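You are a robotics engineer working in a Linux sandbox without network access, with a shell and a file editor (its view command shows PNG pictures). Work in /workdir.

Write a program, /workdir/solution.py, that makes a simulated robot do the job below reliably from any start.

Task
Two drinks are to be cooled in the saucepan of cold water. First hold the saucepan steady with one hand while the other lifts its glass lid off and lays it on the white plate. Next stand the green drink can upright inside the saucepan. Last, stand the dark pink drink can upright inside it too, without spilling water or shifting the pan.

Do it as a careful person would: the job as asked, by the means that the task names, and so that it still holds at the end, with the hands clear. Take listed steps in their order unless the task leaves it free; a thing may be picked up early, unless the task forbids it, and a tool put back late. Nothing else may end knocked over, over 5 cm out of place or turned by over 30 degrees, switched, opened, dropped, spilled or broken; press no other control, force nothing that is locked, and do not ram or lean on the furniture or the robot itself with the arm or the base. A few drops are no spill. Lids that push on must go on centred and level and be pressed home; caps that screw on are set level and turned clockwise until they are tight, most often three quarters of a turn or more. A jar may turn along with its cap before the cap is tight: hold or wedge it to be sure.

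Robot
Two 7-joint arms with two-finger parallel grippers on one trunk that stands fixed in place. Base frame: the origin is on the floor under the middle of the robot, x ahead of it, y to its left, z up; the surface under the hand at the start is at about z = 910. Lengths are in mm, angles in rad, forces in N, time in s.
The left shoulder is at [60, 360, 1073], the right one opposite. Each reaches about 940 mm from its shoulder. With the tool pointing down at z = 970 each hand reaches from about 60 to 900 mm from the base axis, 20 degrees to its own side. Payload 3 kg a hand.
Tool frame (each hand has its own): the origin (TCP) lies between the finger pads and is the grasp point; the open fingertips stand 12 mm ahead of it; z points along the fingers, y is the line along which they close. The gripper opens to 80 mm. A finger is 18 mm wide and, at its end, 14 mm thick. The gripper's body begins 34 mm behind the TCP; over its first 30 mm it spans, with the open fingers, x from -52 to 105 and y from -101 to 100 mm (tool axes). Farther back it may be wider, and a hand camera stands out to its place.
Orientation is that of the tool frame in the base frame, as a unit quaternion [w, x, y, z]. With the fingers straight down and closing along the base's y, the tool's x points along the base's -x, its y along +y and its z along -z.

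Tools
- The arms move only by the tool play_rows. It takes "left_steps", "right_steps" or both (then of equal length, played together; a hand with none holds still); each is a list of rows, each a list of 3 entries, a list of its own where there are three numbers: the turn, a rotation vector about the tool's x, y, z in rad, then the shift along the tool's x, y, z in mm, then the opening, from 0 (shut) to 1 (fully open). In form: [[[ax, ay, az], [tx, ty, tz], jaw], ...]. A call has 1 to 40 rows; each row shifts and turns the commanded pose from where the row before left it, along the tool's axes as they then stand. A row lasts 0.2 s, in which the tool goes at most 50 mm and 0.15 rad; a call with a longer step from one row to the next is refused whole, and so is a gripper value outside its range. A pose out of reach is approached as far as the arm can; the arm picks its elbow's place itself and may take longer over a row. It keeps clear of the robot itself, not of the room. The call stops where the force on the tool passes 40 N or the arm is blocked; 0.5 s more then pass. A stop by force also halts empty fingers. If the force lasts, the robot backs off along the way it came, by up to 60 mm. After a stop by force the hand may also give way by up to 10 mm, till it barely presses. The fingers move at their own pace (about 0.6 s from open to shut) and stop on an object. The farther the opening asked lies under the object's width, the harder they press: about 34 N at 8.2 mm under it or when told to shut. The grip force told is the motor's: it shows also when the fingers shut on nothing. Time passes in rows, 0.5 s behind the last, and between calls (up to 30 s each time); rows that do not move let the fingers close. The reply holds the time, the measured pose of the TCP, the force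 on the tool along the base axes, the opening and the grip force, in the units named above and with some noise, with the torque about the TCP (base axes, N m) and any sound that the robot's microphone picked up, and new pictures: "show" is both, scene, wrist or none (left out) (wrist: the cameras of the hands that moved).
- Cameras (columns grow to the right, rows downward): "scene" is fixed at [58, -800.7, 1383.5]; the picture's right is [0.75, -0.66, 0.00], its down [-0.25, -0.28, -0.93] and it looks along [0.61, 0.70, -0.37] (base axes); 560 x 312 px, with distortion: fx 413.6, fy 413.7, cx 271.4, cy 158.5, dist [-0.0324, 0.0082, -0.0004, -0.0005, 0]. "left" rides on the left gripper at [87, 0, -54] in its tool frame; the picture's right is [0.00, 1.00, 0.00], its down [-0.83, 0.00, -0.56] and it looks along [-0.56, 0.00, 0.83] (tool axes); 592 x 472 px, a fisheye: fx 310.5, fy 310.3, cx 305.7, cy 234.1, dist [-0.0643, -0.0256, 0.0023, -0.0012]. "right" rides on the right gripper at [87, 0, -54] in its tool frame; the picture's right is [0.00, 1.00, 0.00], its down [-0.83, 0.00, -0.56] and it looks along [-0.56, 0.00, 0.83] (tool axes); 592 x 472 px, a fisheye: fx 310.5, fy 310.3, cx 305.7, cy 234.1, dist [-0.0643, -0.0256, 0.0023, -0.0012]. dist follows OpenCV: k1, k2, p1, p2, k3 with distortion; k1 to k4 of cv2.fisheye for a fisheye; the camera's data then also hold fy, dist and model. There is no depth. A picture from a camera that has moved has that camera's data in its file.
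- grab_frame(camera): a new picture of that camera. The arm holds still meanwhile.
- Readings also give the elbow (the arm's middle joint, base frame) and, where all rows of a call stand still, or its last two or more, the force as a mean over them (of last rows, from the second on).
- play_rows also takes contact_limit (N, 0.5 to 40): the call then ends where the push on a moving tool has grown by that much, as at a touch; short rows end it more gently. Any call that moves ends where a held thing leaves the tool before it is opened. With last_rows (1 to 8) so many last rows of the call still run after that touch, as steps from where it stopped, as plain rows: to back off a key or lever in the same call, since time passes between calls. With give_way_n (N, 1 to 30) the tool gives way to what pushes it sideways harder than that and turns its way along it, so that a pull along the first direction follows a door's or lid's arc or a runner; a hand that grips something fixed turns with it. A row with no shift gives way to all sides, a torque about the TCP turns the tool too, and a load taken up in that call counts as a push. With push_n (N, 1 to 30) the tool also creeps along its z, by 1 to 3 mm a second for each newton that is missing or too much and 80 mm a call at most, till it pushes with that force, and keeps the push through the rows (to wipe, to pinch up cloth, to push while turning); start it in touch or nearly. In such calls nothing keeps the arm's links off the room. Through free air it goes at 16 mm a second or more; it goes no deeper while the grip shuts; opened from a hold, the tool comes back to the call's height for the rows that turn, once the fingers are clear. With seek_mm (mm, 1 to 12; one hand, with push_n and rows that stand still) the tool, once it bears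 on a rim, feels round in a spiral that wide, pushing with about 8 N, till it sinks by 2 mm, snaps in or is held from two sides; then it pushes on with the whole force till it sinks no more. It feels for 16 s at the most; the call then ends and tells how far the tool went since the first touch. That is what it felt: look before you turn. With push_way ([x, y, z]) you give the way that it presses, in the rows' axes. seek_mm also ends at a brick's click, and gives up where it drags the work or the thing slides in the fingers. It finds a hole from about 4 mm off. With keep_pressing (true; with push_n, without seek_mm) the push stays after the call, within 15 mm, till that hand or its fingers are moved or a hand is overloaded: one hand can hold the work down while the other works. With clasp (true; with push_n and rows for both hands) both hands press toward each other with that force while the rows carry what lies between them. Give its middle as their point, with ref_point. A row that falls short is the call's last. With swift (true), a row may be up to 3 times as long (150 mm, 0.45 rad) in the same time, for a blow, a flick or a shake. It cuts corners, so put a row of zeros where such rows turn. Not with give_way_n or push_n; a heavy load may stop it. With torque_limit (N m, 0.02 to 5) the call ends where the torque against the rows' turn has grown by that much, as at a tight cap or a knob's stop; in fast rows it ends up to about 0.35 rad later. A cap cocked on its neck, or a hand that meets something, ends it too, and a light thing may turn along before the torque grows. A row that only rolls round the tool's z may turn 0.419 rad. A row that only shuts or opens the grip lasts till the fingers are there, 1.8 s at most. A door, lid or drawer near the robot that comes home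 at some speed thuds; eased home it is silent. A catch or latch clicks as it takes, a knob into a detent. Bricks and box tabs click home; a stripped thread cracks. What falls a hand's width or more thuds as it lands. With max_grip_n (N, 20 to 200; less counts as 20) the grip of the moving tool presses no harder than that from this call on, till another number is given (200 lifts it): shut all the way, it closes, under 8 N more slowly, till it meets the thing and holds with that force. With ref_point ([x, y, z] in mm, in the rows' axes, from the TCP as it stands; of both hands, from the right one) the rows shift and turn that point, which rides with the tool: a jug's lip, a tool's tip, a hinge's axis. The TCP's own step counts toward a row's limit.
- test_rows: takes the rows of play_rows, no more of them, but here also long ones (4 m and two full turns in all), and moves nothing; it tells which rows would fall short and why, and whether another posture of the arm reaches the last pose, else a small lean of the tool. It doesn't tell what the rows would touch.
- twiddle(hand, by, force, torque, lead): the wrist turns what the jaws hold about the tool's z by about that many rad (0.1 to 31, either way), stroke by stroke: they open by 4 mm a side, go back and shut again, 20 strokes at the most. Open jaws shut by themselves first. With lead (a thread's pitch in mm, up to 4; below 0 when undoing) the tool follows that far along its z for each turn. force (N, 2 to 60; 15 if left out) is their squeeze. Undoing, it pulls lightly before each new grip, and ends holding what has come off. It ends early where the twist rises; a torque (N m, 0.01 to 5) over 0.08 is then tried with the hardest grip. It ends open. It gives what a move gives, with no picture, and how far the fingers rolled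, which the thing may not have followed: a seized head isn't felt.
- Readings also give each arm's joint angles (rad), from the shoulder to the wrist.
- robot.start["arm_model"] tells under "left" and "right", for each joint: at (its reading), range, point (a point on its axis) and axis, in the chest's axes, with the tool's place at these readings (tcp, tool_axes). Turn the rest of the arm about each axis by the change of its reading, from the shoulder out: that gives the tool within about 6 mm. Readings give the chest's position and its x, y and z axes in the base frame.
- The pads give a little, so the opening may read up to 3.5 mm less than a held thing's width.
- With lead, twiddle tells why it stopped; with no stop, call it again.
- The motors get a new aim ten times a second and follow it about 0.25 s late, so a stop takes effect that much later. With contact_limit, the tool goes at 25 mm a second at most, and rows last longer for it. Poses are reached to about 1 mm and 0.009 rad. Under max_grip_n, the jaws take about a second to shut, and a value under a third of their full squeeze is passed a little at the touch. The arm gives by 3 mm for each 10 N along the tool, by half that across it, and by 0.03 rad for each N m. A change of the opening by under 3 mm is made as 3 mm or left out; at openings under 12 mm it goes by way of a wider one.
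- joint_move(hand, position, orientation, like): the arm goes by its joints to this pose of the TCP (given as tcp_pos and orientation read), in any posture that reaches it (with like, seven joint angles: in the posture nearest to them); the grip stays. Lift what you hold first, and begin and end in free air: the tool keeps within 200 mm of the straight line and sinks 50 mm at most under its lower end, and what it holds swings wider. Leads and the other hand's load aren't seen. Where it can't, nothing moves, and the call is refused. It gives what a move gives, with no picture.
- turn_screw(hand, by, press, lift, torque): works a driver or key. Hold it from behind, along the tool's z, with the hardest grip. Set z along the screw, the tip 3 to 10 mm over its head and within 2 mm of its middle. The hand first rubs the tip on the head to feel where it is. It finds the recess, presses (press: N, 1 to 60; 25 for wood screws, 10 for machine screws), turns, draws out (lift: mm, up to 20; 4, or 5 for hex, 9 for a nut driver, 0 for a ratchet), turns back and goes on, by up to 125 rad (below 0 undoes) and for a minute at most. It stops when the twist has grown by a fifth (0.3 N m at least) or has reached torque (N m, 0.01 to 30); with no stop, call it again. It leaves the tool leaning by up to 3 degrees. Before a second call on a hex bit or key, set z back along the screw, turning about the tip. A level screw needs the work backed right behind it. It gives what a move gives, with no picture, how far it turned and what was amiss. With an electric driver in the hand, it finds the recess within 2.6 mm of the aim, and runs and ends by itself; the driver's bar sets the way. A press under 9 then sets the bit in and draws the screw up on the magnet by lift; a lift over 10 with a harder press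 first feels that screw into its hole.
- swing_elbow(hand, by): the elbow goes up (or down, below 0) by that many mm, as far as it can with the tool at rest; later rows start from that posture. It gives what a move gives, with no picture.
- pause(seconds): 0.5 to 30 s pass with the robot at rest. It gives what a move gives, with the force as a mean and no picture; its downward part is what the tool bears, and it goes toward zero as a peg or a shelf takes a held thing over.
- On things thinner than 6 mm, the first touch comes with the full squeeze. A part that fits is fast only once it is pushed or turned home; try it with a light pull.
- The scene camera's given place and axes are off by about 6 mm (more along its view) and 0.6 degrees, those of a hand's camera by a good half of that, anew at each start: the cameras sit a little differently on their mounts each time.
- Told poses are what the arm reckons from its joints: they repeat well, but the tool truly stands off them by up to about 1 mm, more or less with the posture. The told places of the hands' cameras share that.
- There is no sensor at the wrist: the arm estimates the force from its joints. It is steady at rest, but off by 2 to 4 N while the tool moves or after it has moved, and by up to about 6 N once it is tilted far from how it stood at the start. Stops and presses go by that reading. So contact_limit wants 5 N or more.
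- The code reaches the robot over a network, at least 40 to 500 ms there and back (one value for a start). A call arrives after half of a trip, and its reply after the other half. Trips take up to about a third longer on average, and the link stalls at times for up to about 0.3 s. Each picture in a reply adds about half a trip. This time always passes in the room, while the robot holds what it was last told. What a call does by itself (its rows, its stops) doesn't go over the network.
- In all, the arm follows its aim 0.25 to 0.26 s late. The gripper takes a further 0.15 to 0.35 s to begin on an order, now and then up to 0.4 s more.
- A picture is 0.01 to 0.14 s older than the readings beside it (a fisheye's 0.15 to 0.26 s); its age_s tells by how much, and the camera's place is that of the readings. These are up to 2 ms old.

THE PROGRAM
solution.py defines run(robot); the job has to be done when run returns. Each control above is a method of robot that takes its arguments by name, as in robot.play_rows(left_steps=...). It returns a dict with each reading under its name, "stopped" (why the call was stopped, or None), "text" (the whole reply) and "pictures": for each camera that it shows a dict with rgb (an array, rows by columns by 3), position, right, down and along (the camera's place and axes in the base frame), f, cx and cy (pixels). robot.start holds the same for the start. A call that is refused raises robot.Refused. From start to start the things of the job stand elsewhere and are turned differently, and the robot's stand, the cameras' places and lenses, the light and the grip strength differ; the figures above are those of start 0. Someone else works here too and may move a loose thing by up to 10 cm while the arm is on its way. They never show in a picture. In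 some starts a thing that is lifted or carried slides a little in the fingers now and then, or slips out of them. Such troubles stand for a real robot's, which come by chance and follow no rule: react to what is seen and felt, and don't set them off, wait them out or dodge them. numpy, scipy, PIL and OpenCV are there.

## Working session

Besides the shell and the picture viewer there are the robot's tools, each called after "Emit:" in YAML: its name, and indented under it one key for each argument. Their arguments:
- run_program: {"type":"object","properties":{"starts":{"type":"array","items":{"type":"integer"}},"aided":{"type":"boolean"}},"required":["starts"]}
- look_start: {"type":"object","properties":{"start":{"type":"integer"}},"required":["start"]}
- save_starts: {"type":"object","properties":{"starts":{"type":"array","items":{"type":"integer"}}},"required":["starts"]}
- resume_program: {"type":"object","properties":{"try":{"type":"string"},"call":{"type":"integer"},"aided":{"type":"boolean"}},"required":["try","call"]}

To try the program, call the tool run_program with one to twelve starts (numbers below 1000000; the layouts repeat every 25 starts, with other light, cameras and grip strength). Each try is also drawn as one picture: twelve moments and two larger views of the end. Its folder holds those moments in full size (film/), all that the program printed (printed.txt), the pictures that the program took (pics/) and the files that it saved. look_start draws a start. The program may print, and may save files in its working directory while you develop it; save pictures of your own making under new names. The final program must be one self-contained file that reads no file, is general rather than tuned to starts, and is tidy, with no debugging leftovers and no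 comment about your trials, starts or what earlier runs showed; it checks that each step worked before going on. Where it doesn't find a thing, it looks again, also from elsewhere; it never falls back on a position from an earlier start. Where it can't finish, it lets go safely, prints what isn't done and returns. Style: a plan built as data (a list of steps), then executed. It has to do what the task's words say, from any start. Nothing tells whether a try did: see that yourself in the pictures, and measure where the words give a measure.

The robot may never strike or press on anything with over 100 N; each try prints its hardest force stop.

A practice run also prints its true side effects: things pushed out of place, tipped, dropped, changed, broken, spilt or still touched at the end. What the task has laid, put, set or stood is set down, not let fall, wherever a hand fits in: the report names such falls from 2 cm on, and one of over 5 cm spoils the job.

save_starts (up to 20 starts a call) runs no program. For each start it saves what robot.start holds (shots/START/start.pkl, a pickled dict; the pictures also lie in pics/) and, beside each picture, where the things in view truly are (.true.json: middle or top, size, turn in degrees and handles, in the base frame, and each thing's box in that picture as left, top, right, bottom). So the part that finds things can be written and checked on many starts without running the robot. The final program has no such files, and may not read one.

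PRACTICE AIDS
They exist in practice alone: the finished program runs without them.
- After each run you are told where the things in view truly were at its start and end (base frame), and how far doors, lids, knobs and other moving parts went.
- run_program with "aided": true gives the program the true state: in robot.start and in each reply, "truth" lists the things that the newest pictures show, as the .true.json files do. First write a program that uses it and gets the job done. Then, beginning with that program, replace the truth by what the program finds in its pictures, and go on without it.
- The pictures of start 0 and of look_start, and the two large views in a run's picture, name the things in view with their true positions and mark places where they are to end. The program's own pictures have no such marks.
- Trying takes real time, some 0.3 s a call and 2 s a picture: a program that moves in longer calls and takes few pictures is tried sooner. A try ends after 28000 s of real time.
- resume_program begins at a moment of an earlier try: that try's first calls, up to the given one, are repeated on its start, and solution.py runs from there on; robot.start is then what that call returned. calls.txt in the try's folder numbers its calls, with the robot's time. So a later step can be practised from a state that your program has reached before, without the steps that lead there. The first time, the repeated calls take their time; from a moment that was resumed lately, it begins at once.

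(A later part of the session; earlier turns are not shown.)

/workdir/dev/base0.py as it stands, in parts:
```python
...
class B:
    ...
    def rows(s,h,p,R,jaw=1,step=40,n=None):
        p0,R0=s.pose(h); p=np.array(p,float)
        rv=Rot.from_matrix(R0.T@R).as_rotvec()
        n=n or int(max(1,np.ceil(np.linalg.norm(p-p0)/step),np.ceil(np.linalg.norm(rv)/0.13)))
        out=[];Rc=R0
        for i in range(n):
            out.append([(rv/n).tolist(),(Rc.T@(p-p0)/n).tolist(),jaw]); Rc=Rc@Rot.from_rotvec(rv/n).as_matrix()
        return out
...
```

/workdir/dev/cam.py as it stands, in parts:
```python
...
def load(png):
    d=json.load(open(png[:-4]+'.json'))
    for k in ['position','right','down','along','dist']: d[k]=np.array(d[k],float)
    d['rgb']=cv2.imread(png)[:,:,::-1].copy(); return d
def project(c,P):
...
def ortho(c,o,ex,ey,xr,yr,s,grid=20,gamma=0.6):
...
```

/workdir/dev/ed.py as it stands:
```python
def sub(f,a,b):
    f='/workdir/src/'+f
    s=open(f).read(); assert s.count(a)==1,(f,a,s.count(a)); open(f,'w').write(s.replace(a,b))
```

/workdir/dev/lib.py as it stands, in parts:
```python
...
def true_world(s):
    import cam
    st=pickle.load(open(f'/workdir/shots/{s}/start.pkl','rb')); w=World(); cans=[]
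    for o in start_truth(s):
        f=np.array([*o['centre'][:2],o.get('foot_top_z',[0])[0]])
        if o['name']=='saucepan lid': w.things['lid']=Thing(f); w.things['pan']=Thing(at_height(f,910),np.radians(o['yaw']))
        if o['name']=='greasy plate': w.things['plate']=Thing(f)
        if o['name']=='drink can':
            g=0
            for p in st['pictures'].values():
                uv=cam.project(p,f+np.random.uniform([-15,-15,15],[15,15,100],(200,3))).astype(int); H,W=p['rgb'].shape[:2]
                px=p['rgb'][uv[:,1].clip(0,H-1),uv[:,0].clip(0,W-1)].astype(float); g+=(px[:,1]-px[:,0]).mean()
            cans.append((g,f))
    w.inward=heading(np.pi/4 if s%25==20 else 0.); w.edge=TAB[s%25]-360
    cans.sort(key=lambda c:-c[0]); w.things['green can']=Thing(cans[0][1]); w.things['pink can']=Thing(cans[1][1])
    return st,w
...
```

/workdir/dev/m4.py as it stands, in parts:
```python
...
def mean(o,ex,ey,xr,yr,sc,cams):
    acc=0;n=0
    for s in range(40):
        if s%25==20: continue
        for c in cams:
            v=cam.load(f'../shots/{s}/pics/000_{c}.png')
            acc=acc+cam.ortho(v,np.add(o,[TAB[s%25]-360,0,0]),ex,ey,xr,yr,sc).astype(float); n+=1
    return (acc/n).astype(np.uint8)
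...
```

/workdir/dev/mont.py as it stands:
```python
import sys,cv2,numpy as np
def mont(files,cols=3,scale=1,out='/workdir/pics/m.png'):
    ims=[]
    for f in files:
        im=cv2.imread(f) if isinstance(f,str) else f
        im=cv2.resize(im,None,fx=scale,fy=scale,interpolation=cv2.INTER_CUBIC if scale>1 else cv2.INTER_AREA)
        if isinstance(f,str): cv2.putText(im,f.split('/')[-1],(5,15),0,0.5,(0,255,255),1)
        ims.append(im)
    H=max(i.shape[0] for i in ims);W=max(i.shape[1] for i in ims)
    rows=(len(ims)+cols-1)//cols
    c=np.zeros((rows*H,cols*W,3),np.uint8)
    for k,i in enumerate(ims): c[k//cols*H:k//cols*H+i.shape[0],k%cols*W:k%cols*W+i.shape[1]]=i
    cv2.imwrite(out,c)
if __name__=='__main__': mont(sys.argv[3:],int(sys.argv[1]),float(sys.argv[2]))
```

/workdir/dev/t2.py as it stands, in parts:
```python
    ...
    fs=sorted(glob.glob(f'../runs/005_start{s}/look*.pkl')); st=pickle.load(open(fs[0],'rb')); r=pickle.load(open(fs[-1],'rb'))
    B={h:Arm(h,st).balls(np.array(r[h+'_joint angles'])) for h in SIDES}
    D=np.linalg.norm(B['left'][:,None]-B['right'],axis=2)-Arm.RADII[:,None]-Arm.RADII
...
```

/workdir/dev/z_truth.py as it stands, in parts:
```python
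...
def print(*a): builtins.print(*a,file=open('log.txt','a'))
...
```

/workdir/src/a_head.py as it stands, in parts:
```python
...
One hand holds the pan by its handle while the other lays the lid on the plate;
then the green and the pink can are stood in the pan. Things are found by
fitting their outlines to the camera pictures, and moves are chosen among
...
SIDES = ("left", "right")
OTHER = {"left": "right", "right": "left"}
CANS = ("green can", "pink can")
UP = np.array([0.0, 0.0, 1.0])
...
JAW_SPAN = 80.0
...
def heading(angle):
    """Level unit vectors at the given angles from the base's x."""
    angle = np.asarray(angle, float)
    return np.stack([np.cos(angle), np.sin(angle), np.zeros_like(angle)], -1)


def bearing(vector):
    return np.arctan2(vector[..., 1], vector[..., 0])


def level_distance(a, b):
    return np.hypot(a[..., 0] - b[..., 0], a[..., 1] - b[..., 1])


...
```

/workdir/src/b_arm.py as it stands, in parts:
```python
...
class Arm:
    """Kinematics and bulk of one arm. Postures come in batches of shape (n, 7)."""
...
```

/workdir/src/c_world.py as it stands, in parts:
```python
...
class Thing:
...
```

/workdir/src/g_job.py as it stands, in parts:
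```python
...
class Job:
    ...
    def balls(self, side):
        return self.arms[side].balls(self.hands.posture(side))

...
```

```bash
cd /workdir && cat > dev/v2.py <<'E'
import sys,pickle,glob,cv2,numpy as np
sys.path.insert(0,'dev')
from mont import mont
import cam
from scipy.spatial.transform import Rotation
np.set_printoptions(precision=3,suppress=True)
def toolcam(r,side):
    p=r['pictures'][side]
    w,x,y,z=r[side+'_orientation']; R=Rotation.from_quat([x,y,z,w]).as_matrix(); T=np.array(r[side+'_tcp_pos'])
    c=dict(p); c['position']=(np.array(p['position'])-T)@R
    for k in ('right','down','along'): c[k]=np.array(p[k])@R
    return c
for s in range(6):
    r=pickle.load(open(f'shots/{s}/start.pkl','rb'))
    for side in ('left','right'):
        c=toolcam(r,side); print(s,side,c['position'],c['along'],c['down'],c['f'],c['cx'],c['cy'],c['dist'])
for f in sorted(glob.glob('runs/005_start1/look*.pkl'))[:14:2]:
    r=pickle.load(open(f,'rb'))
    if 'left' in r['pictures']: c=toolcam(r,'left'); print(c['position'],c['along'],c['down'])
F=pickle.load(open('dev/fing.pkl','rb')); print([(k,np.shape(v)) for k,v in F.items()])
E
python3 dev/v2.py
```

```text
0 left [ 85.7   0.1 -54. ] [-0.562 -0.     0.827] [-0.827  0.001 -0.562] 310.5 305.7 234.1 [-0.064 -0.026  0.002 -0.001]
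0 right [ 86.5   0.5 -54. ] [-0.563 -0.001  0.827] [-0.827  0.001 -0.563] 310.5 305.7 234.1 [-0.064 -0.026  0.002 -0.001]
1 left [ 85.802  -0.357 -54.   ] [-0.563 -0.002  0.826] [-0.826  0.    -0.563] 310.5 305.7 234.1 [-0.064 -0.026  0.002 -0.001]
1 right [ 86.301   0.327 -54.3  ] [-0.563  0.     0.827] [-0.826  0.002 -0.563] 310.5 305.7 234.1 [-0.064 -0.026  0.002 -0.001]
2 left [ 85.6   0.  -53.9] [-0.562 -0.001  0.827] [-0.827  0.001 -0.562] 310.5 305.7 234.1 [-0.064 -0.026  0.002 -0.001]
2 right [ 86.199   0.472 -53.9  ] [-0.562 -0.002  0.827] [-0.827  0.001 -0.562] 310.5 305.7 234.1 [-0.064 -0.026  0.002 -0.001]
3 left [ 85.793  -0.3   -53.672] [-0.562 -0.001  0.827] [-0.827  0.    -0.562] 310.5 305.7 234.1 [-0.064 -0.026  0.002 -0.001]
3 right [ 86.2   0.1 -54.2] [-0.562 -0.001  0.827] [-0.827 -0.    -0.562] 310.5 305.7 234.1 [-0.064 -0.026  0.002 -0.001]
4 left [ 85.792  -0.336 -53.572] [-0.562  0.     0.827] [-0.827 -0.    -0.562] 310.5 305.7 234.1 [-0.064 -0.026  0.002 -0.001]
4 right [ 86.5   0.1 -54.1] [-0.562  0.     0.827] [-0.827 -0.    -0.562] 310.5 305.7 234.1 [-0.064 -0.026  0.002 -0.001]
5 left [ 85.308  -0.029 -53.629] [-0.562  0.001  0.827] [-0.827  0.    -0.562] 310.5 305.7 234.1 [-0.064 -0.026  0.002 -0.001]
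5 right [ 86.107   0.436 -54.129] [-0.561  0.002  0.828] [-0.828 -0.001 -0.561] 310.5 305.7 234.1 [-0.064 -0.026  0.002 -0.001]
[ 85.802  -0.357 -54.   ] [-0.563 -0.002  0.826] [-0.826  0.    -0.563]
[ 85.793  -0.368 -53.816] [-0.563  0.002  0.827] [-0.827 -0.    -0.563]
[ 85.796  -0.499 -53.885] [-0.563  0.001  0.826] [-0.826  0.001 -0.563]
[ 85.749  -0.378 -53.536] [-0.563 -0.001  0.827] [-0.827  0.001 -0.563]
[ 85.746  -0.457 -53.815] [-0.563  0.     0.827] [-0.827  0.001 -0.563]
[ 85.676  -0.087 -53.82 ] [-0.562 -0.002  0.827] [-0.827  0.001 -0.562]
[('a', (472, 592)), ('b', (472, 592))]
```

```bash
cd /workdir && cat > dev/v2.py <<'E'
import sys,pickle,glob,cv2,numpy as np
sys.path.insert(0,'dev')
from mont import mont
import cam
from scipy.optimize import least_squares
np.set_printoptions(precision=1,suppress=True)
c=pickle.load(open('dev/toolcam.pkl','rb')); c['position']=np.array([86,0,-54.]); c['dist']=np.array(c['dist'])
for uv in [(165.5,317),(153.5,349),(152,317),(140.5,347),(136,348),(100,378),(167,316),(190,319),(156,351),(173,377),(195,345),(190,370),(90,420),(130,420)]:
    print(uv,least_squares(lambda p:cam.project(c,[9,p[0],p[1]])-uv,[-45,0]).x)
F=pickle.load(open('dev/fing.pkl','rb'))
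ims=[]
for k in 'ab':
    im=np.float32(F[k]); im=np.uint8(255*(im/im.max())**0.6); im=cv2.cvtColor(im,cv2.COLOR_GRAY2BGR)
    c['rgb']=im
    ims.append(cam.ortho(c,[9,0,0],[0,1,0],[0,0,1],(-100,100),(-50,25),6,10,1))
mont(ims,1,1)
E
python3 dev/v2.py
```

```text
Traceback (most recent call last):
  File "/workdir/dev/v2.py", line 7, in <module>
    c=pickle.load(open('dev/toolcam.pkl','rb')); c['position']=np.array([86,0,-54.]); c['dist']=np.array(c['dist'])
                  ~~~~^^^^^^^^^^^^^^^^^^^^^^^^
FileNotFoundError: [Errno 2] No such file or directory: 'dev/toolcam.pkl'
```

View /workdir/pics/m.png

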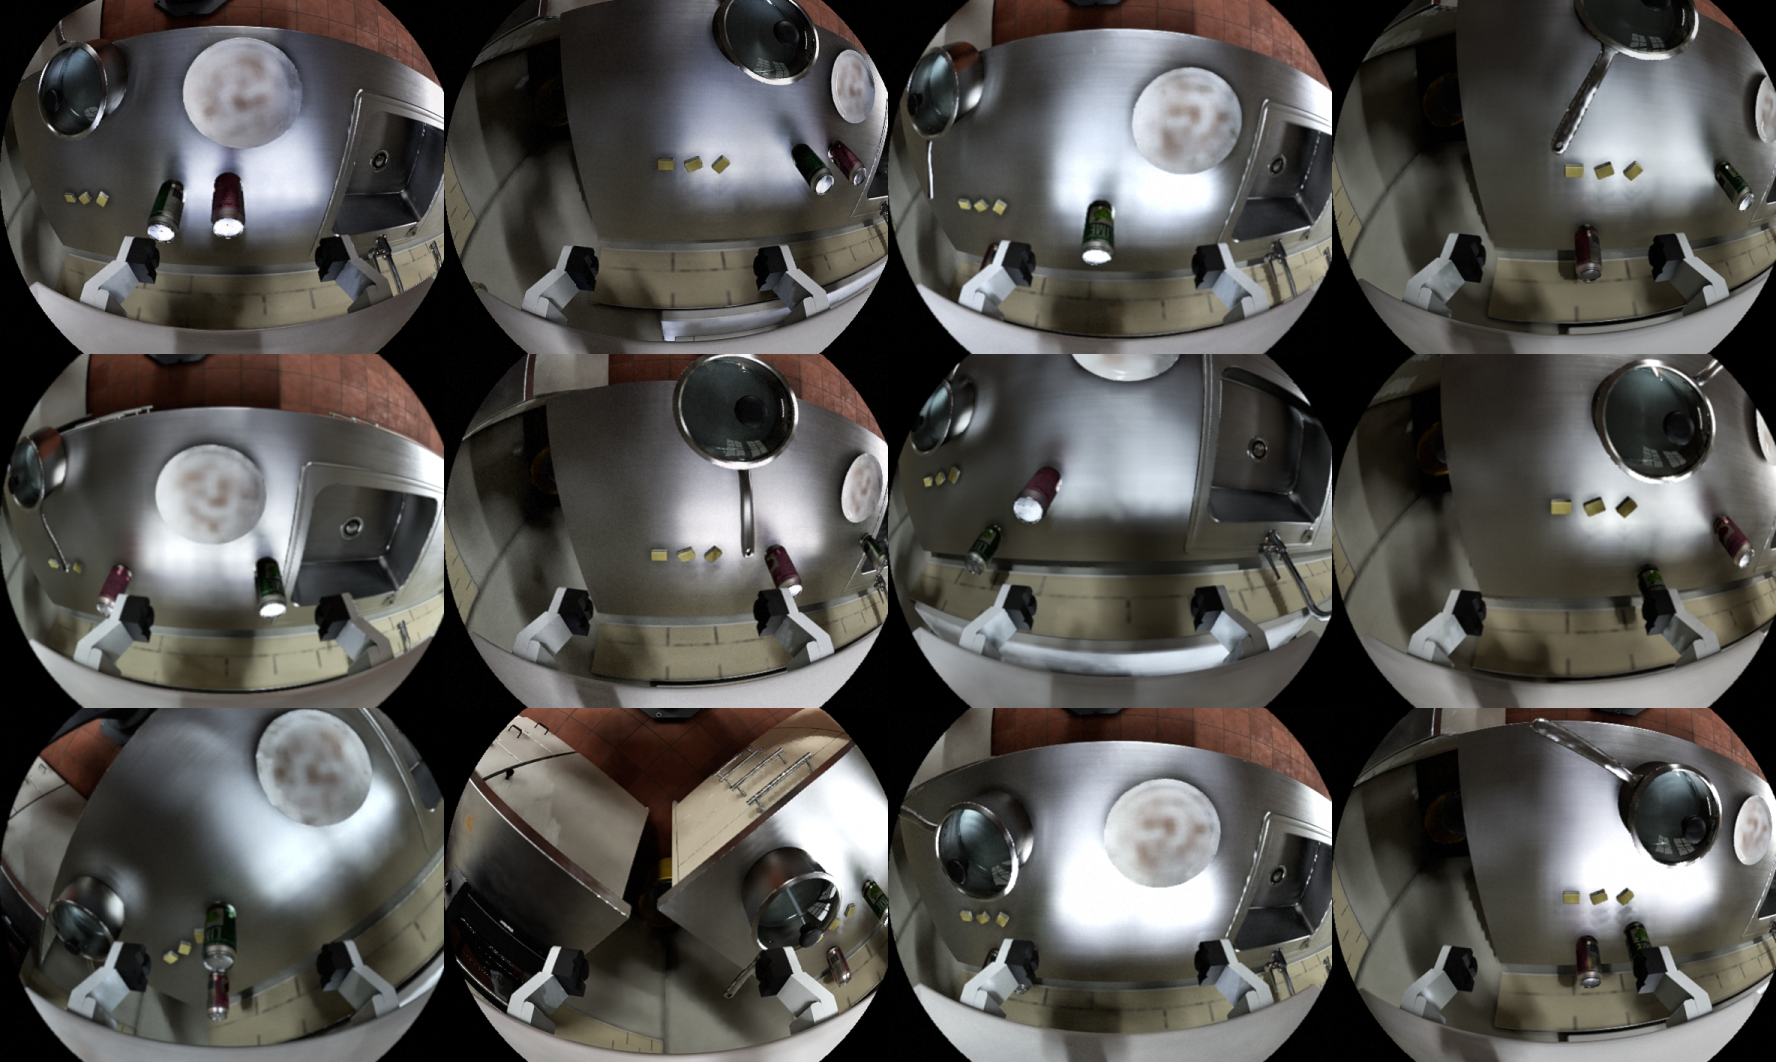

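```bash
cd /workdir && sed -i "s#^c=pickle.load(open('dev/toolcam.pkl','rb'));#c=dict(pickle.load(open('shots/0/start.pkl','rb'))['pictures']['left'],right=np.array([0,1.,0]),down=np.array([-.8268,0,-.5624]),along=np.array([-.5624,0,.8268]));#" dev/v2.py && python3 dev/v2.py
```

```text
(165.5, 317) [-48.4   8.3]
(153.5, 349) [-48.6  -6.1]
(152, 317) [-53.9   7.5]
(140.5, 347) [-53.8  -6.2]
(136, 348) [-55.4  -7. ]
(100, 378) [-65.9 -22.8]
(167, 316) [-48.    8.8]
(190, 319) [-38.8   8.5]
(156, 351) [-47.4  -6.7]
(173, 377) [-38.9 -15.2]
(195, 345) [-34.4  -2.1]
(190, 370) [-33.9 -11.7]
(90, 420) [-65.2 -40.8]
(130, 420) [-49.6 -34.3]
```

View /workdir/pics/m.png

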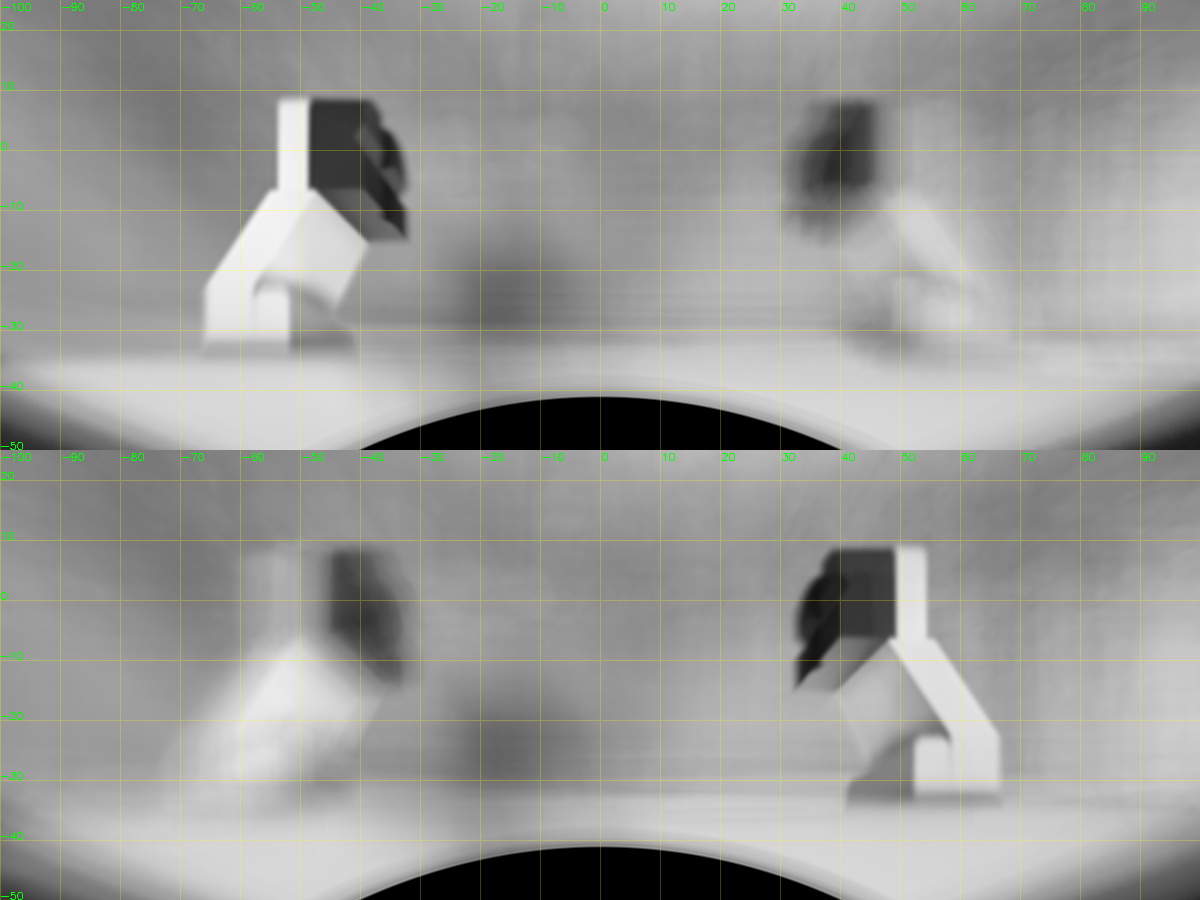

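```bash
cd /workdir && cat > src/e_vision.py <<'E'
# ---------------------------------------------------------------- pictures

def unit(vectors):
    return vectors / (np.linalg.norm(vectors, axis=-1, keepdims=True) + 1e-9)


def lattice(*spans):
    """All combinations of the given coordinates, as rows."""
    return np.stack(np.meshgrid(*spans, indexing="ij"), -1).reshape(-1, len(spans)).astype(float)


def blurred(image, sigma):
    return cv2.GaussianBlur(image, (0, 0), sigma)


def edge_field(rgb):
    """Edges as vectors at twice their normal's angle, whose length nears 1 with their contrast."""
    image = blurred(np.sqrt(np.float32(rgb) + 6), 0.9)
    across, down = (cv2.Sobel(image, cv2.CV_32F, dx, 1 - dx, scale=1 / 8) for dx in (1, 0))
    field = np.stack([(across ** 2 - down ** 2).mean(-1), 2 * (across * down).mean(-1)], -1)
    contrast = np.sqrt((across ** 2 + down ** 2).mean(-1, keepdims=True)) + 1e-6
    return field / (contrast * (contrast + 0.35))


class View:
    """A picture and its camera, ready to be compared with outlines."""

    def __init__(self, picture):
        self.camera = picture
        self.eye = np.array(picture["position"], float)
        self.axes = np.array([picture[key] for key in ("right", "down", "along")], float).T
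        field = edge_field(picture["rgb"])
        self.edges = {"fine": field - 0.5 * blurred(field, 3), "coarse": 1.5 * (blurred(field, 2.5) - 0.5 * blurred(field, 8))}
        self.free = np.zeros(field.shape[:2], np.float32)
        self.free[3:-3, 3:-3] = 1

    def project(self, points):
        """Pixel coordinates; points outside the lens's field land far outside the picture."""
        x, y, z = np.moveaxis(np.float32((points - self.eye) @ self.axes), -1, 0)
        camera, k = self.camera, self.camera["dist"]
        off_axis = np.hypot(x, y) + 1e-6
        angle = np.arctan2(off_axis, z)
        if camera["model"] == "fisheye":
            radius, terms, field = angle, k, 1.05
        else:
            radius, terms, field = np.tan(angle), k[:2], 0.9
        scale = np.where(angle < field, radius * np.polyval([*terms[::-1], 1], radius ** 2), 3) / off_axis
        return np.float32(np.stack([camera["f"] * scale * x + camera["cx"], camera["fy"] * scale * y + camera["cy"]], -1))

    def read(self, image, pixels):
        return cv2.remap(image, pixels, None, cv2.INTER_LINEAR)

    def match(self, points, tangents, grain):
        """How well edges run through points (n, m, 3) along tangents, and whether each is in view."""
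        pixels = self.project(points)
        u, v = np.moveaxis(unit(self.project(points + tangents) - pixels), -1, 0)
        field = self.read(self.edges[grain], pixels)
        seen = self.read(self.free, pixels)
        return seen * (field[..., 0] * (v * v - u * u) - field[..., 1] * 2 * u * v), seen


# Edges of a fully open finger, in tool axes.
FINGER_EDGES = np.array([((9, 48.6, 8), (9, 48.6, -6)), ((9, 54, 8), (9, 54, -6)), ((9, 53, 8.5), (9, 39, 8.5)),
                         ((9, 55.4, -7), (9, 66.2, -22.5)), ((9, 66.2, -23), (9, 66.2, -31)),
                         ((9, 48, -6.5), (-9, 48, -6.2))])


def camera_offset(sights):
    """How far a hand's camera sits from its told place, in tool axes, from (view, tool pose) pairs."""
    edges = np.vstack([FINGER_EDGES, FINGER_EDGES * [1, -1, 1]])
    points = np.linspace(edges[:, 0], edges[:, 1], 6).reshape(-1, 3)
    tangents = np.tile(unit(edges[:, 1] - edges[:, 0]), (6, 1))
    best = np.zeros(3)
    for step, count in ((0.7, 12), (0.15, 5)):
        offsets = best + step * lattice(*[range(-count, count + 1)] * 3)
        scores = sum(view.match(position + (points - offsets[:, None]) @ axes.T, tangents @ axes.T, "fine")[0].mean(1)
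                     for view, (position, axes) in sights)
        best = offsets[scores.argmax()]
    return best, scores.max()/len(sights)


E
cat > dev/v3.py <<'E'
exec(open('/workdir/dev/lib.py').read())
def pose(r,side):
    w,x,y,z=r[side+'_orientation']; return np.array(r[side+'_tcp_pos']),Rotation.from_quat([x,y,z,w]).as_matrix()
OFF={}
for d in sorted(glob.glob('runs/00[45]_start*')):
    rs=[pickle.load(open(f'{d}/look0{i}.pkl','rb')) for i in (0,1)]
    for side in SIDES:
        ss=[(View(r['pictures'][side]),pose(r,side)) for r in rs]
        t=time.time();o=[camera_offset([s]) for s in ss]; b=camera_offset(ss)
        OFF[d,side]=b[0]
        print(d[9:],side,*[f'{a} {s:.2f}' for a,s in o+[b]],'%.1f'%(time.time()-t))
pickle.dump(OFF,open('dev/off.pkl','wb')); print(np.mean(list(OFF.values()),0),np.std(list(OFF.values()),0))
E
OMP_NUM_THREADS=1 python3 dev/v3.py
```

```text
start0 left [-4.35 -1.55  1.7 ] 0.58 [-4.35 -1.4   1.4 ] 0.54 [-4.35 -1.4   1.55] 0.55 0.6
start0 right [ 0.55 -0.85 -6.3 ] 0.49 [ 0.55  0.   -6.3 ] 0.44 [ 0.55 -0.4  -6.3 ] 0.42 0.5
start1 left [-0.15  1.7   4.2 ] 0.44 [0.25 1.55 3.65] 0.52 [0.15 1.55 3.9 ] 0.47 0.5
start1 right [ 4.35  4.2  -0.85] 0.55 [ 4.2  4.2 -1.1] 0.45 [ 4.2  4.2 -1. ] 0.50 0.5
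start12 left [1.7  0.25 2.95] 0.43 [1.55 0.85 2.8 ] 0.44 [1.4 0.7 2.8] 0.42 0.5
start12 right [ 2.35  1.   -1.25] 0.56 [ 2.95  0.85 -1.55] 0.45 [ 2.65  0.85 -1.4 ] 0.49 0.5
start14 left [ 0.7  -0.55  1.4 ] 0.44 [ 0.7  -0.55  1.4 ] 0.41 [ 0.7  -0.55  1.4 ] 0.42 0.5
start14 right [ 0.55 -1.   -1.55] 0.49 [ 0.3  -1.25 -1.55] 0.50 [ 0.4 -1.1 -1.4] 0.49 0.5
start16 left [ 1.1   2.95 -5.75] 0.52 [ 1.4   2.8  -5.45] 0.49 [ 1.25  2.95 -5.45] 0.49 0.5
start16 right [ 1.25 -1.55 -2.65] 0.47 [ 1.1  -1.55 -2.8 ] 0.45 [ 1.25 -1.55 -2.8 ] 0.46 0.5
start2 left [-0.55  3.9  -0.15] 0.52 [-0.7  4.2  0. ] 0.50 [-0.55  4.05 -0.15] 0.51 0.5
start2 right [-0.7  -3.35  2.5 ] 0.51 [-0.55 -3.2   2.25] 0.47 [-0.7  -3.35  2.4 ] 0.48 0.5
start20 left [-4.5  -1.95  1.4 ] 0.51 [-4.5  -1.95  2.1 ] 0.42 [-4.5  -1.95  1.85] 0.46 0.5
start20 right [-3.8   0.55  4.5 ] 0.59 [-3.65  0.15  4.05] 0.47 [-3.8   0.4   4.35] 0.51 0.5
start24 left [-0.7  1.8  3.2] 0.52 [-1.    1.55  3.35] 0.41 [-0.7  1.7  3.2] 0.46 0.5
start24 right [ 2.25 -2.1   2.95] 0.51 [ 2.1 -2.1  2.8] 0.53 [ 2.1  -2.1   2.95] 0.52 0.5
start3 left [ 1.7  -3.9  -2.55] 0.53 [ 1.8  -4.05 -2.5 ] 0.50 [ 1.7  -4.05 -2.4 ] 0.51 0.5
start3 right [ 4.75 -1.25  1.15] 0.54 [ 5.2  -1.55  0.4 ] 0.45 [ 4.9  -1.4   0.85] 0.47 0.5
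start4 left [ 6.3  2.5 -3.2] 0.49 [ 6.45  2.4  -3.1 ] 0.48 [ 6.45  2.4  -3.1 ] 0.48 0.6
start4 right [ 2.5  -0.85 -1.8 ] 0.50 [ 2.5  -0.7  -1.95] 0.46 [ 2.5  -0.7  -1.95] 0.48 0.5
start5 left [ 4.75  2.8  -8.25] 0.54 [ 5.05  2.8  -8.7 ] 0.52 [ 4.9  2.8 -8.4] 0.53 0.5
start5 right [ 1.65  2.5  -4.9 ] 0.51 [ 1.65  2.8  -4.75] 0.47 [ 1.65  2.5  -4.75] 0.49 0.5
start6 left [-2.4  -0.55  0.7 ] 0.51 [-2.65 -0.7   0.85] 0.48 [-2.5  -0.55  0.7 ] 0.49 0.5
start6 right [ 4.05  0.7  -2.95] 0.52 [ 3.9   0.7  -3.05] 0.50 [ 4.05  0.7  -2.95] 0.51 0.5
start7 left [ 3.5   2.65 -0.15] 0.48 [ 3.8   2.65 -0.15] 0.42 [ 3.65  2.65 -0.15] 0.45 0.5
start7 right [-3.65 -2.95  0.15] 0.53 [-3.65 -2.95  0.45] 0.47 [-3.65 -2.95  0.3 ] 0.49 0.5
[ 0.91  0.21 -0.61] [2.9  2.23 3.22]
```

```bash
cd /workdir && python3 - <<'E'
import sys; sys.path.insert(0,'dev')
from ed import sub
sub('e_vision.py','''    def read(self, image, pixels):''','''    def hide(self, polygon):
        cv2.fillPoly(self.free, [np.int32(self.project(polygon))], 0)

    def hide_gripper(self, pose, width):
        finger = np.array([(68, -30), (68, -22), (56, -5), (56, 11), (31, 11), (31, -28)], float)
        half = np.vstack([(0, -50), (120, -50), (120, -31), finger - [(JAW_SPAN - width) / 2, 0]])
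        corners = np.insert(np.vstack([half, half[::-1] * [-1, 1]]), 0, 9, axis=1)
        self.hide(pose[0] + np.linspace(corners[:-1], corners[1:], 8, axis=1).reshape(-1, 3) @ pose[1].T)

    def hide_balls(self, centres, radii):
        for centre, radius in zip(centres, radii):
            first = unit(np.cross(centre - self.eye, self.axes[:, 0]))
            second = unit(np.cross(centre - self.eye, first))
            if (centre - self.eye) @ self.axes[:, 2] > radius:
                self.hide(centre + radius * heading(np.arange(12) * np.pi / 6)[:, :2] @ [first, second])

    def read(self, image, pixels):''')
sub('e_vision.py','((0.7, 12), (0.15, 5))','((0.8, 15), (0.15, 5))')
E
cat > dev/data.py <<'E'
exec(open('/workdir/dev/lib.py').read())
import cam
from mont import mont
def pose(r,side):
    w,x,y,z=r[side+'_orientation']; return np.array(r[side+'_tcp_pos']),Rotation.from_quat([x,y,z,w]).as_matrix()
OFF=pickle.load(open('dev/off.pkl','rb'))
def episodes(which=None):
    for d in sorted(glob.glob('runs/00[45]_start*')):
        s=int(d.split('start')[1])
        if which and s not in which: continue
        st,w=true_world(s); arms={h:Arm(h,st) for h in SIDES}; T=dict(w.things); tilt={}
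        for f in sorted(glob.glob(d+'/look*.pkl')):
            r=pickle.load(open(f,'rb')); cans=[]; tag=r['tag']; seen=set()
            if tag=='fail': break
            for o in r['truth']:
                if 'foot_top_z' not in o: continue
                p=np.array([*o['centre'][:2],o['foot_top_z'][0]])
                if o['name']=='saucepan lid': T['lid']=Thing(p); seen.add('lid')
                if o['name']=='saucepan': y=np.radians(o['yaw']); T['pan']=Thing(p-83*heading(y),y); seen.add('pan')
                if o['name']=='greasy plate': T['plate']=Thing(p); seen.add('plate')
                if o['name']=='drink can': cans.append(p)
            cur=tag.split(' ',1)[1] if tag.endswith('can') else CANS[0]; oth=CANS[1-CANS.index(cur)]
            for p in cans:
                n=oth if level_distance(p,T[oth].foot)<15 else cur
                T[n]=Thing(p); seen.add(n)
            def views(r=r,d=d,arms=arms):
                out={}
                for h in SIDES:
                    if h in r['pictures']:
                        v=View(r['pictures'][h]); P=pose(r,h); v.eye+=P[1]@OFF[d,h]
                        v.hide_gripper(P,r[h+'_width']); v.hide_balls(arms[OTHER[h]].balls(np.array(r[OTHER[h]+'_joint angles'])),Arm.RADII)
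                        out[h]=v
                return out
            yield s,tag,r,dict(T),seen,views
E
cat > dev/v4.py <<'E'
exec(open('/workdir/dev/data.py').read())
G={'plate':(np.arange(50,112,1.),np.arange(-6,36,1.)),'lid':(np.arange(5,100,1.),np.arange(-10,70,1.)),'pan':(np.arange(65,100,1.),np.arange(-8,105,1.)),'can':(np.arange(15,36,.5),np.arange(-6,145,1.))}
acc={}
for s,tag,r,T,seen,views in episodes():
    if tag.split()[0] not in ('survey','hover','near','away'): continue
    for h,v in views().items():
        for n in seen:
            k=n.split()[-1]; f=T[n].foot
            if k=='pan' and level_distance(T['lid'].foot,f)<200: continue
            if k=='can' and level_distance(T['pan'].foot,f)<100: continue
            if np.linalg.norm(v.eye-f)>(520 if k!='can' else 450): continue
            RZ=lattice(*G[k]); b=bearing(v.eye-f)
            for arc,(a0,a1) in {'front':(-1.1,1.1),'back':(np.pi-1.1,np.pi+1.1)}.items():
                a=b+np.linspace(a0,a1,12)
                P=f+RZ[:,0,None,None]*heading(a)+RZ[:,1,None,None]*UP
                sc,se=v.match(P,heading(a+np.pi/2),'fine')
                A=acc.setdefault((k,arc),[0,0]); A[0]+=sc.sum(1); A[1]+=se.sum(1)
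ims=[]
for (k,arc),(a,b) in sorted(acc.items()):
    R,Z=G[k]; M=(a/b).reshape(len(R),len(Z)).T
    pk=np.argwhere((M==cv2.dilate(M,np.ones((7,7))))&(M>0.1))
    print(k,arc,[(R[j],Z[i],round(float(M[i,j]),2)) for i,j in sorted(pk,key=lambda p:-M[p[0],p[1]])][:8])
    im=cv2.applyColorMap(np.uint8(np.clip(M[::-1]/0.45,0,1)*255),cv2.COLORMAP_JET); im=cv2.resize(im,None,fx=4,fy=4,interpolation=0); cv2.putText(im,k+arc,(2,12),0,.45,(255,255,255)); ims.append(im)
H=max(i.shape[0] for i in ims); cv2.imwrite('pics/m.png',np.hstack([np.pad(i,((0,H-len(i)),(0,4),(0,0))) for i in ims]))
E
OMP_NUM_THREADS=1 python3 dev/v4.py | sed 's/np.float64//g'
```

```text
can back [((24.0), (135.0), 0.27), ((31.5), (120.0), 0.12)]
can front [((27.5), (116.0), 0.31), ((24.0), (134.0), 0.3), ((25.5), (2.0), 0.24), ((29.0), (19.0), 0.24), ((28.5), (11.0), 0.23), ((25.0), (126.0), 0.18), ((18.5), (111.0), 0.15), ((28.0), (107.0), 0.15)]
lid back [((20.0), (56.0), 0.32), ((82.0), (15.0), 0.28), ((80.0), (10.0), 0.27), ((90.0), (11.0), 0.24), ((89.0), (-2.0), 0.24), ((70.0), (25.0), 0.21), ((54.0), (35.0), 0.15), ((37.0), (51.0), 0.1)]
lid front [((82.0), (14.0), 0.34), ((90.0), (10.0), 0.31), ((12.0), (32.0), 0.28), ((19.0), (48.0), 0.27), ((21.0), (57.0), 0.25), ((89.0), (23.0), 0.16), ((11.0), (58.0), 0.12), ((93.0), (36.0), 0.11)]
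pan back [((86.0), (84.0), 0.37), ((87.0), (94.0), 0.32), ((84.0), (27.0), 0.1)]
pan front [((87.0), (90.0), 0.31), ((84.0), (2.0), 0.3), ((86.0), (10.0), 0.28), ((87.0), (60.0), 0.16), ((87.0), (55.0), 0.15), ((81.0), (46.0), 0.12), ((87.0), (30.0), 0.11)]
plate back [((99.0), (21.0), 0.37), ((79.0), (32.0), 0.15), ((82.0), (27.0), 0.14), ((87.0), (26.0), 0.14), ((71.0), (35.0), 0.12), ((92.0), (8.0), 0.11), ((81.0), (12.0), 0.1)]
plate front [((100.0), (20.0), 0.39), ((101.0), (5.0), 0.27), ((101.0), (12.0), 0.27), ((82.0), (27.0), 0.16), ((79.0), (23.0), 0.16), ((81.0), (1.0), 0.16), ((80.0), (6.0), 0.15), ((90.0), (25.0), 0.15)]
```

View /workdir/pics/m.png

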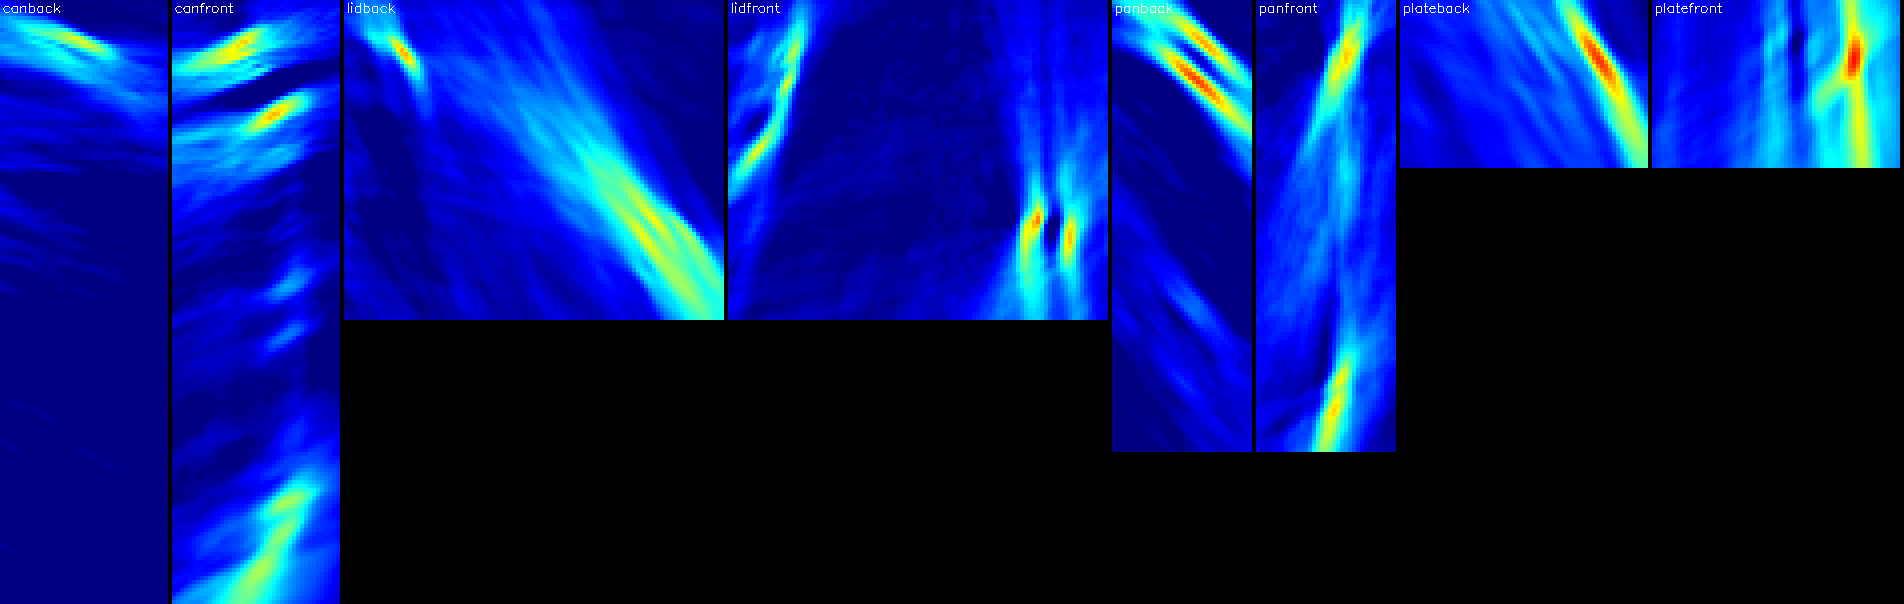

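```bash
cd /workdir && cat > dev/v5.py <<'E'
exec(open('/workdir/dev/data.py').read())
px={'green can':[],'pink can':[],'all':[],'plate':[],'lid':[]}
rng=np.random.default_rng(0)
for s,tag,r,T,seen,views in episodes():
    if tag.split()[0] not in ('start','survey','hover','near'): continue
    for h,v in views().items():
        im=blurred(np.float32(v.camera['rgb']),1.0)
        a=im[v.free>0][::97]; px['all'].append(a[a.sum(1)>20])
        for n in CANS:
            f=T[n].foot
            if level_distance(T['pan'].foot,f)<100: continue
            P=f+29*heading(bearing(v.eye-f)+rng.uniform(-1,1,200))+rng.uniform(22,112,200)[:,None]*UP
            uv=v.project(P[None]); px[n].append(v.read(im,uv)[v.read(v.free,uv)>.9])
ims=[]
for k in ('green can','pink can','all'):
    a=np.log(np.vstack(px[k])+6); x=a[:,0]-a[:,1]; y=a[:,2]-a[:,1]
    Hh=np.histogram2d(y,x,100,[[-1.25,1.25]]*2)[0]; im=cv2.resize(cv2.applyColorMap(np.uint8(255*(Hh/Hh.max())**(0.35 if k!='all' else 0.2)),cv2.COLORMAP_JET),(500,500),interpolation=0)
    for g in range(0,500,50): cv2.line(im,(g,0),(g,500),(255,255,255) if g==250 else (90,90,90)); cv2.line(im,(0,g),(500,g),(255,255,255) if g==250 else (90,90,90))
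    cv2.putText(im,k+' x=R-G y(down)=B-G grid .25',(3,15),0,.5,(255,255,255)); ims.append(im)
mont(ims,3)
E
OMP_NUM_THREADS=1 python3 dev/v5.py
```

```text
(no output)
```

View /workdir/pics/m.png

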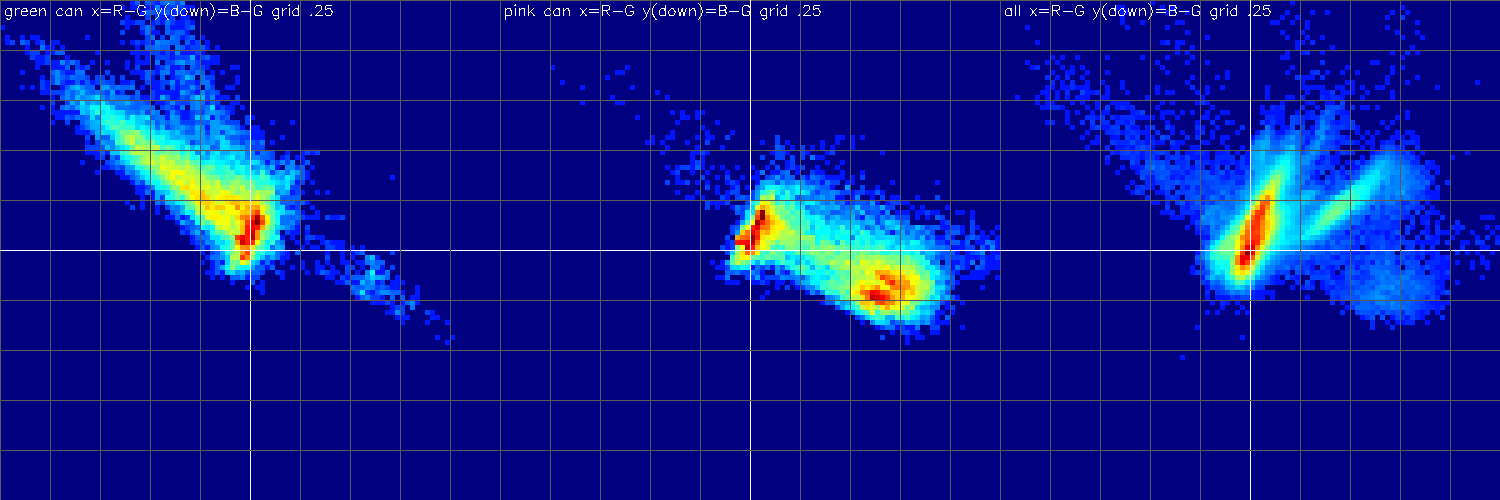

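```bash
cd /workdir && cat > dev/v6.py <<'E'
exec(open('/workdir/dev/data.py').read())
# room lines and handle profile
DZ=lattice(np.arange(-30,660,3.),np.arange(860,1200,3.)); A=[0,0]
HG=lattice(np.arange(100,256,15.),np.arange(68,102,1.),np.arange(5,15,.5),np.arange(3,9,1.)); B=[0,0]
for s,tag,r,T,seen,views in episodes():
    if tag not in ('start','survey','hover pan','near pan','hover lid'): continue
    inw=heading(np.pi/4 if s==20 else 0.); al=np.cross(UP,inw); e=TAB[s]-360
    for h,v in views().items():
        if tag in ('start','survey'):
            t=v.eye@al+np.linspace(-300,300,15)
            P=(e+DZ[:,0,None,None])*inw+DZ[:,1,None,None]*UP+t[:,None]*al
            sc,se=v.match(P,al,'fine'); A[0]+=sc.sum(1); A[1]+=se.sum(1)
        p=T['pan']; d=heading(p.yaw); l=np.cross(UP,d)
        C=p.foot+(HG[:,0,None,None]+np.array([-5,0,5])[:,None])*d+HG[:,1,None,None]*UP
        n=unit(np.cross(d,v.eye-C)); a,b=HG[:,2,None]*(n@l),HG[:,3,None]*n[...,2]; q=np.hypot(a,b)
        o=(HG[:,2,None]*a/q)[...,None]*l+(HG[:,3,None]*b/q)[...,None]*UP
        if np.linalg.norm(v.eye-C.mean((0,1)))<350:
            sc,se=v.match(np.concatenate([C+o,C-o],1),d,'fine'); B[0]+=sc.sum(1); B[1]+=se.sum(1)
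M=B[0]/B[1]
for r in np.unique(HG[:,0]):
    i=np.flatnonzero(HG[:,0]==r); j=i[M[i].argmax()]; print(HG[j],M[j].round(2))
M=(A[0]/(A[1]+30)).reshape(230,-1).T
pk=np.argwhere((M==cv2.dilate(M,np.ones((9,9))))&(M>0.1))
print([(int(-30+3*j),int(860+3*i),round(float(M[i,j]),2)) for i,j in sorted(pk,key=lambda p:-M[p[0],p[1]])][:25])
mont([cv2.applyColorMap(np.uint8(np.clip(M[::-1]/0.35,0,1)*255),cv2.COLORMAP_JET)],1,4)
E
OMP_NUM_THREADS=1 python3 dev/v6.py
```

```text
Traceback (most recent call last):
  File "/workdir/dev/v6.py", line 18, in <module>
    sc,se=v.match(np.concatenate([C+o,C-o],1),d,'fine'); B[0]+=sc.sum(1); B[1]+=se.sum(1)
          ~~~~~~~^^^^^^^^^^^^^^^^^^^^^^^^^^^^^^^^^^^^^^
  File "sol", line 603, in match
  File "sol", line 597, in read
cv2.error: OpenCV(4.12.0) /io/opencv/modules/imgproc/src/imgwarp.cpp:1713: error: (-215:Assertion failed) dst.cols < SHRT_MAX && dst.rows < SHRT_MAX && src.cols < SHRT_MAX && src.rows < SHRT_MAX in function 'remap'
```

View /workdir/pics/m.png

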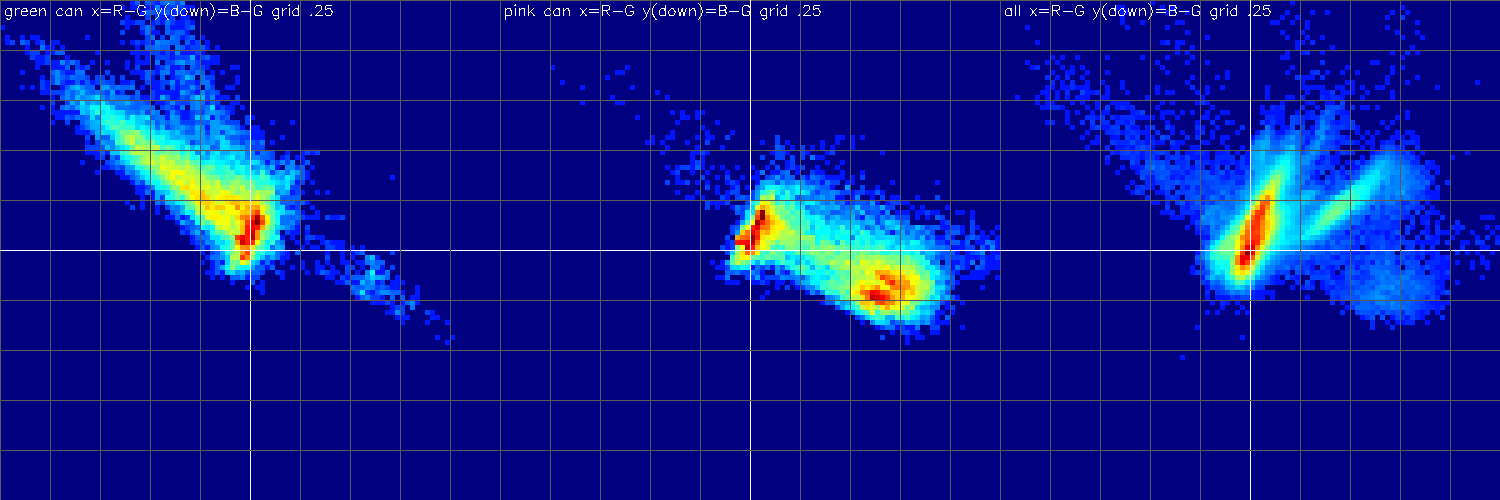

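```bash
cd /workdir && sed -i 's/np.arange(5,15,.5),np.arange(3,9,1.)/np.arange(7,14,.5),np.arange(3,8,1.)/' dev/v6.py && OMP_NUM_THREADS=1 python3 dev/v6.py
```

```text
[100.   68.    8.5   6. ] 0.18
[115.  79.   9.   3.] 0.31
[130.  84.   9.   4.] 0.33
[145.  83.  10.   6.] 0.32
[160.   81.    9.5   7. ] 0.33
[175.  81.  10.   7.] 0.29
[190.   81.   11.5   6. ] 0.28
[205.  90.   7.   4.] 0.28
[220.  92.   7.   6.] 0.27
[235.   89.   11.5   7. ] 0.26
[250.  93.  11.   3.] 0.17
[(588, 1151, 0.35), (645, 1121, 0.32), (0, 908, 0.32), (570, 1181, 0.29), (597, 1172, 0.29), (657, 920, 0.22), (621, 908, 0.22), (468, 1190, 0.17), (657, 884, 0.16), (657, 1190, 0.15), (579, 971, 0.13), (657, 989, 0.11), (534, 1001, 0.1)]
```

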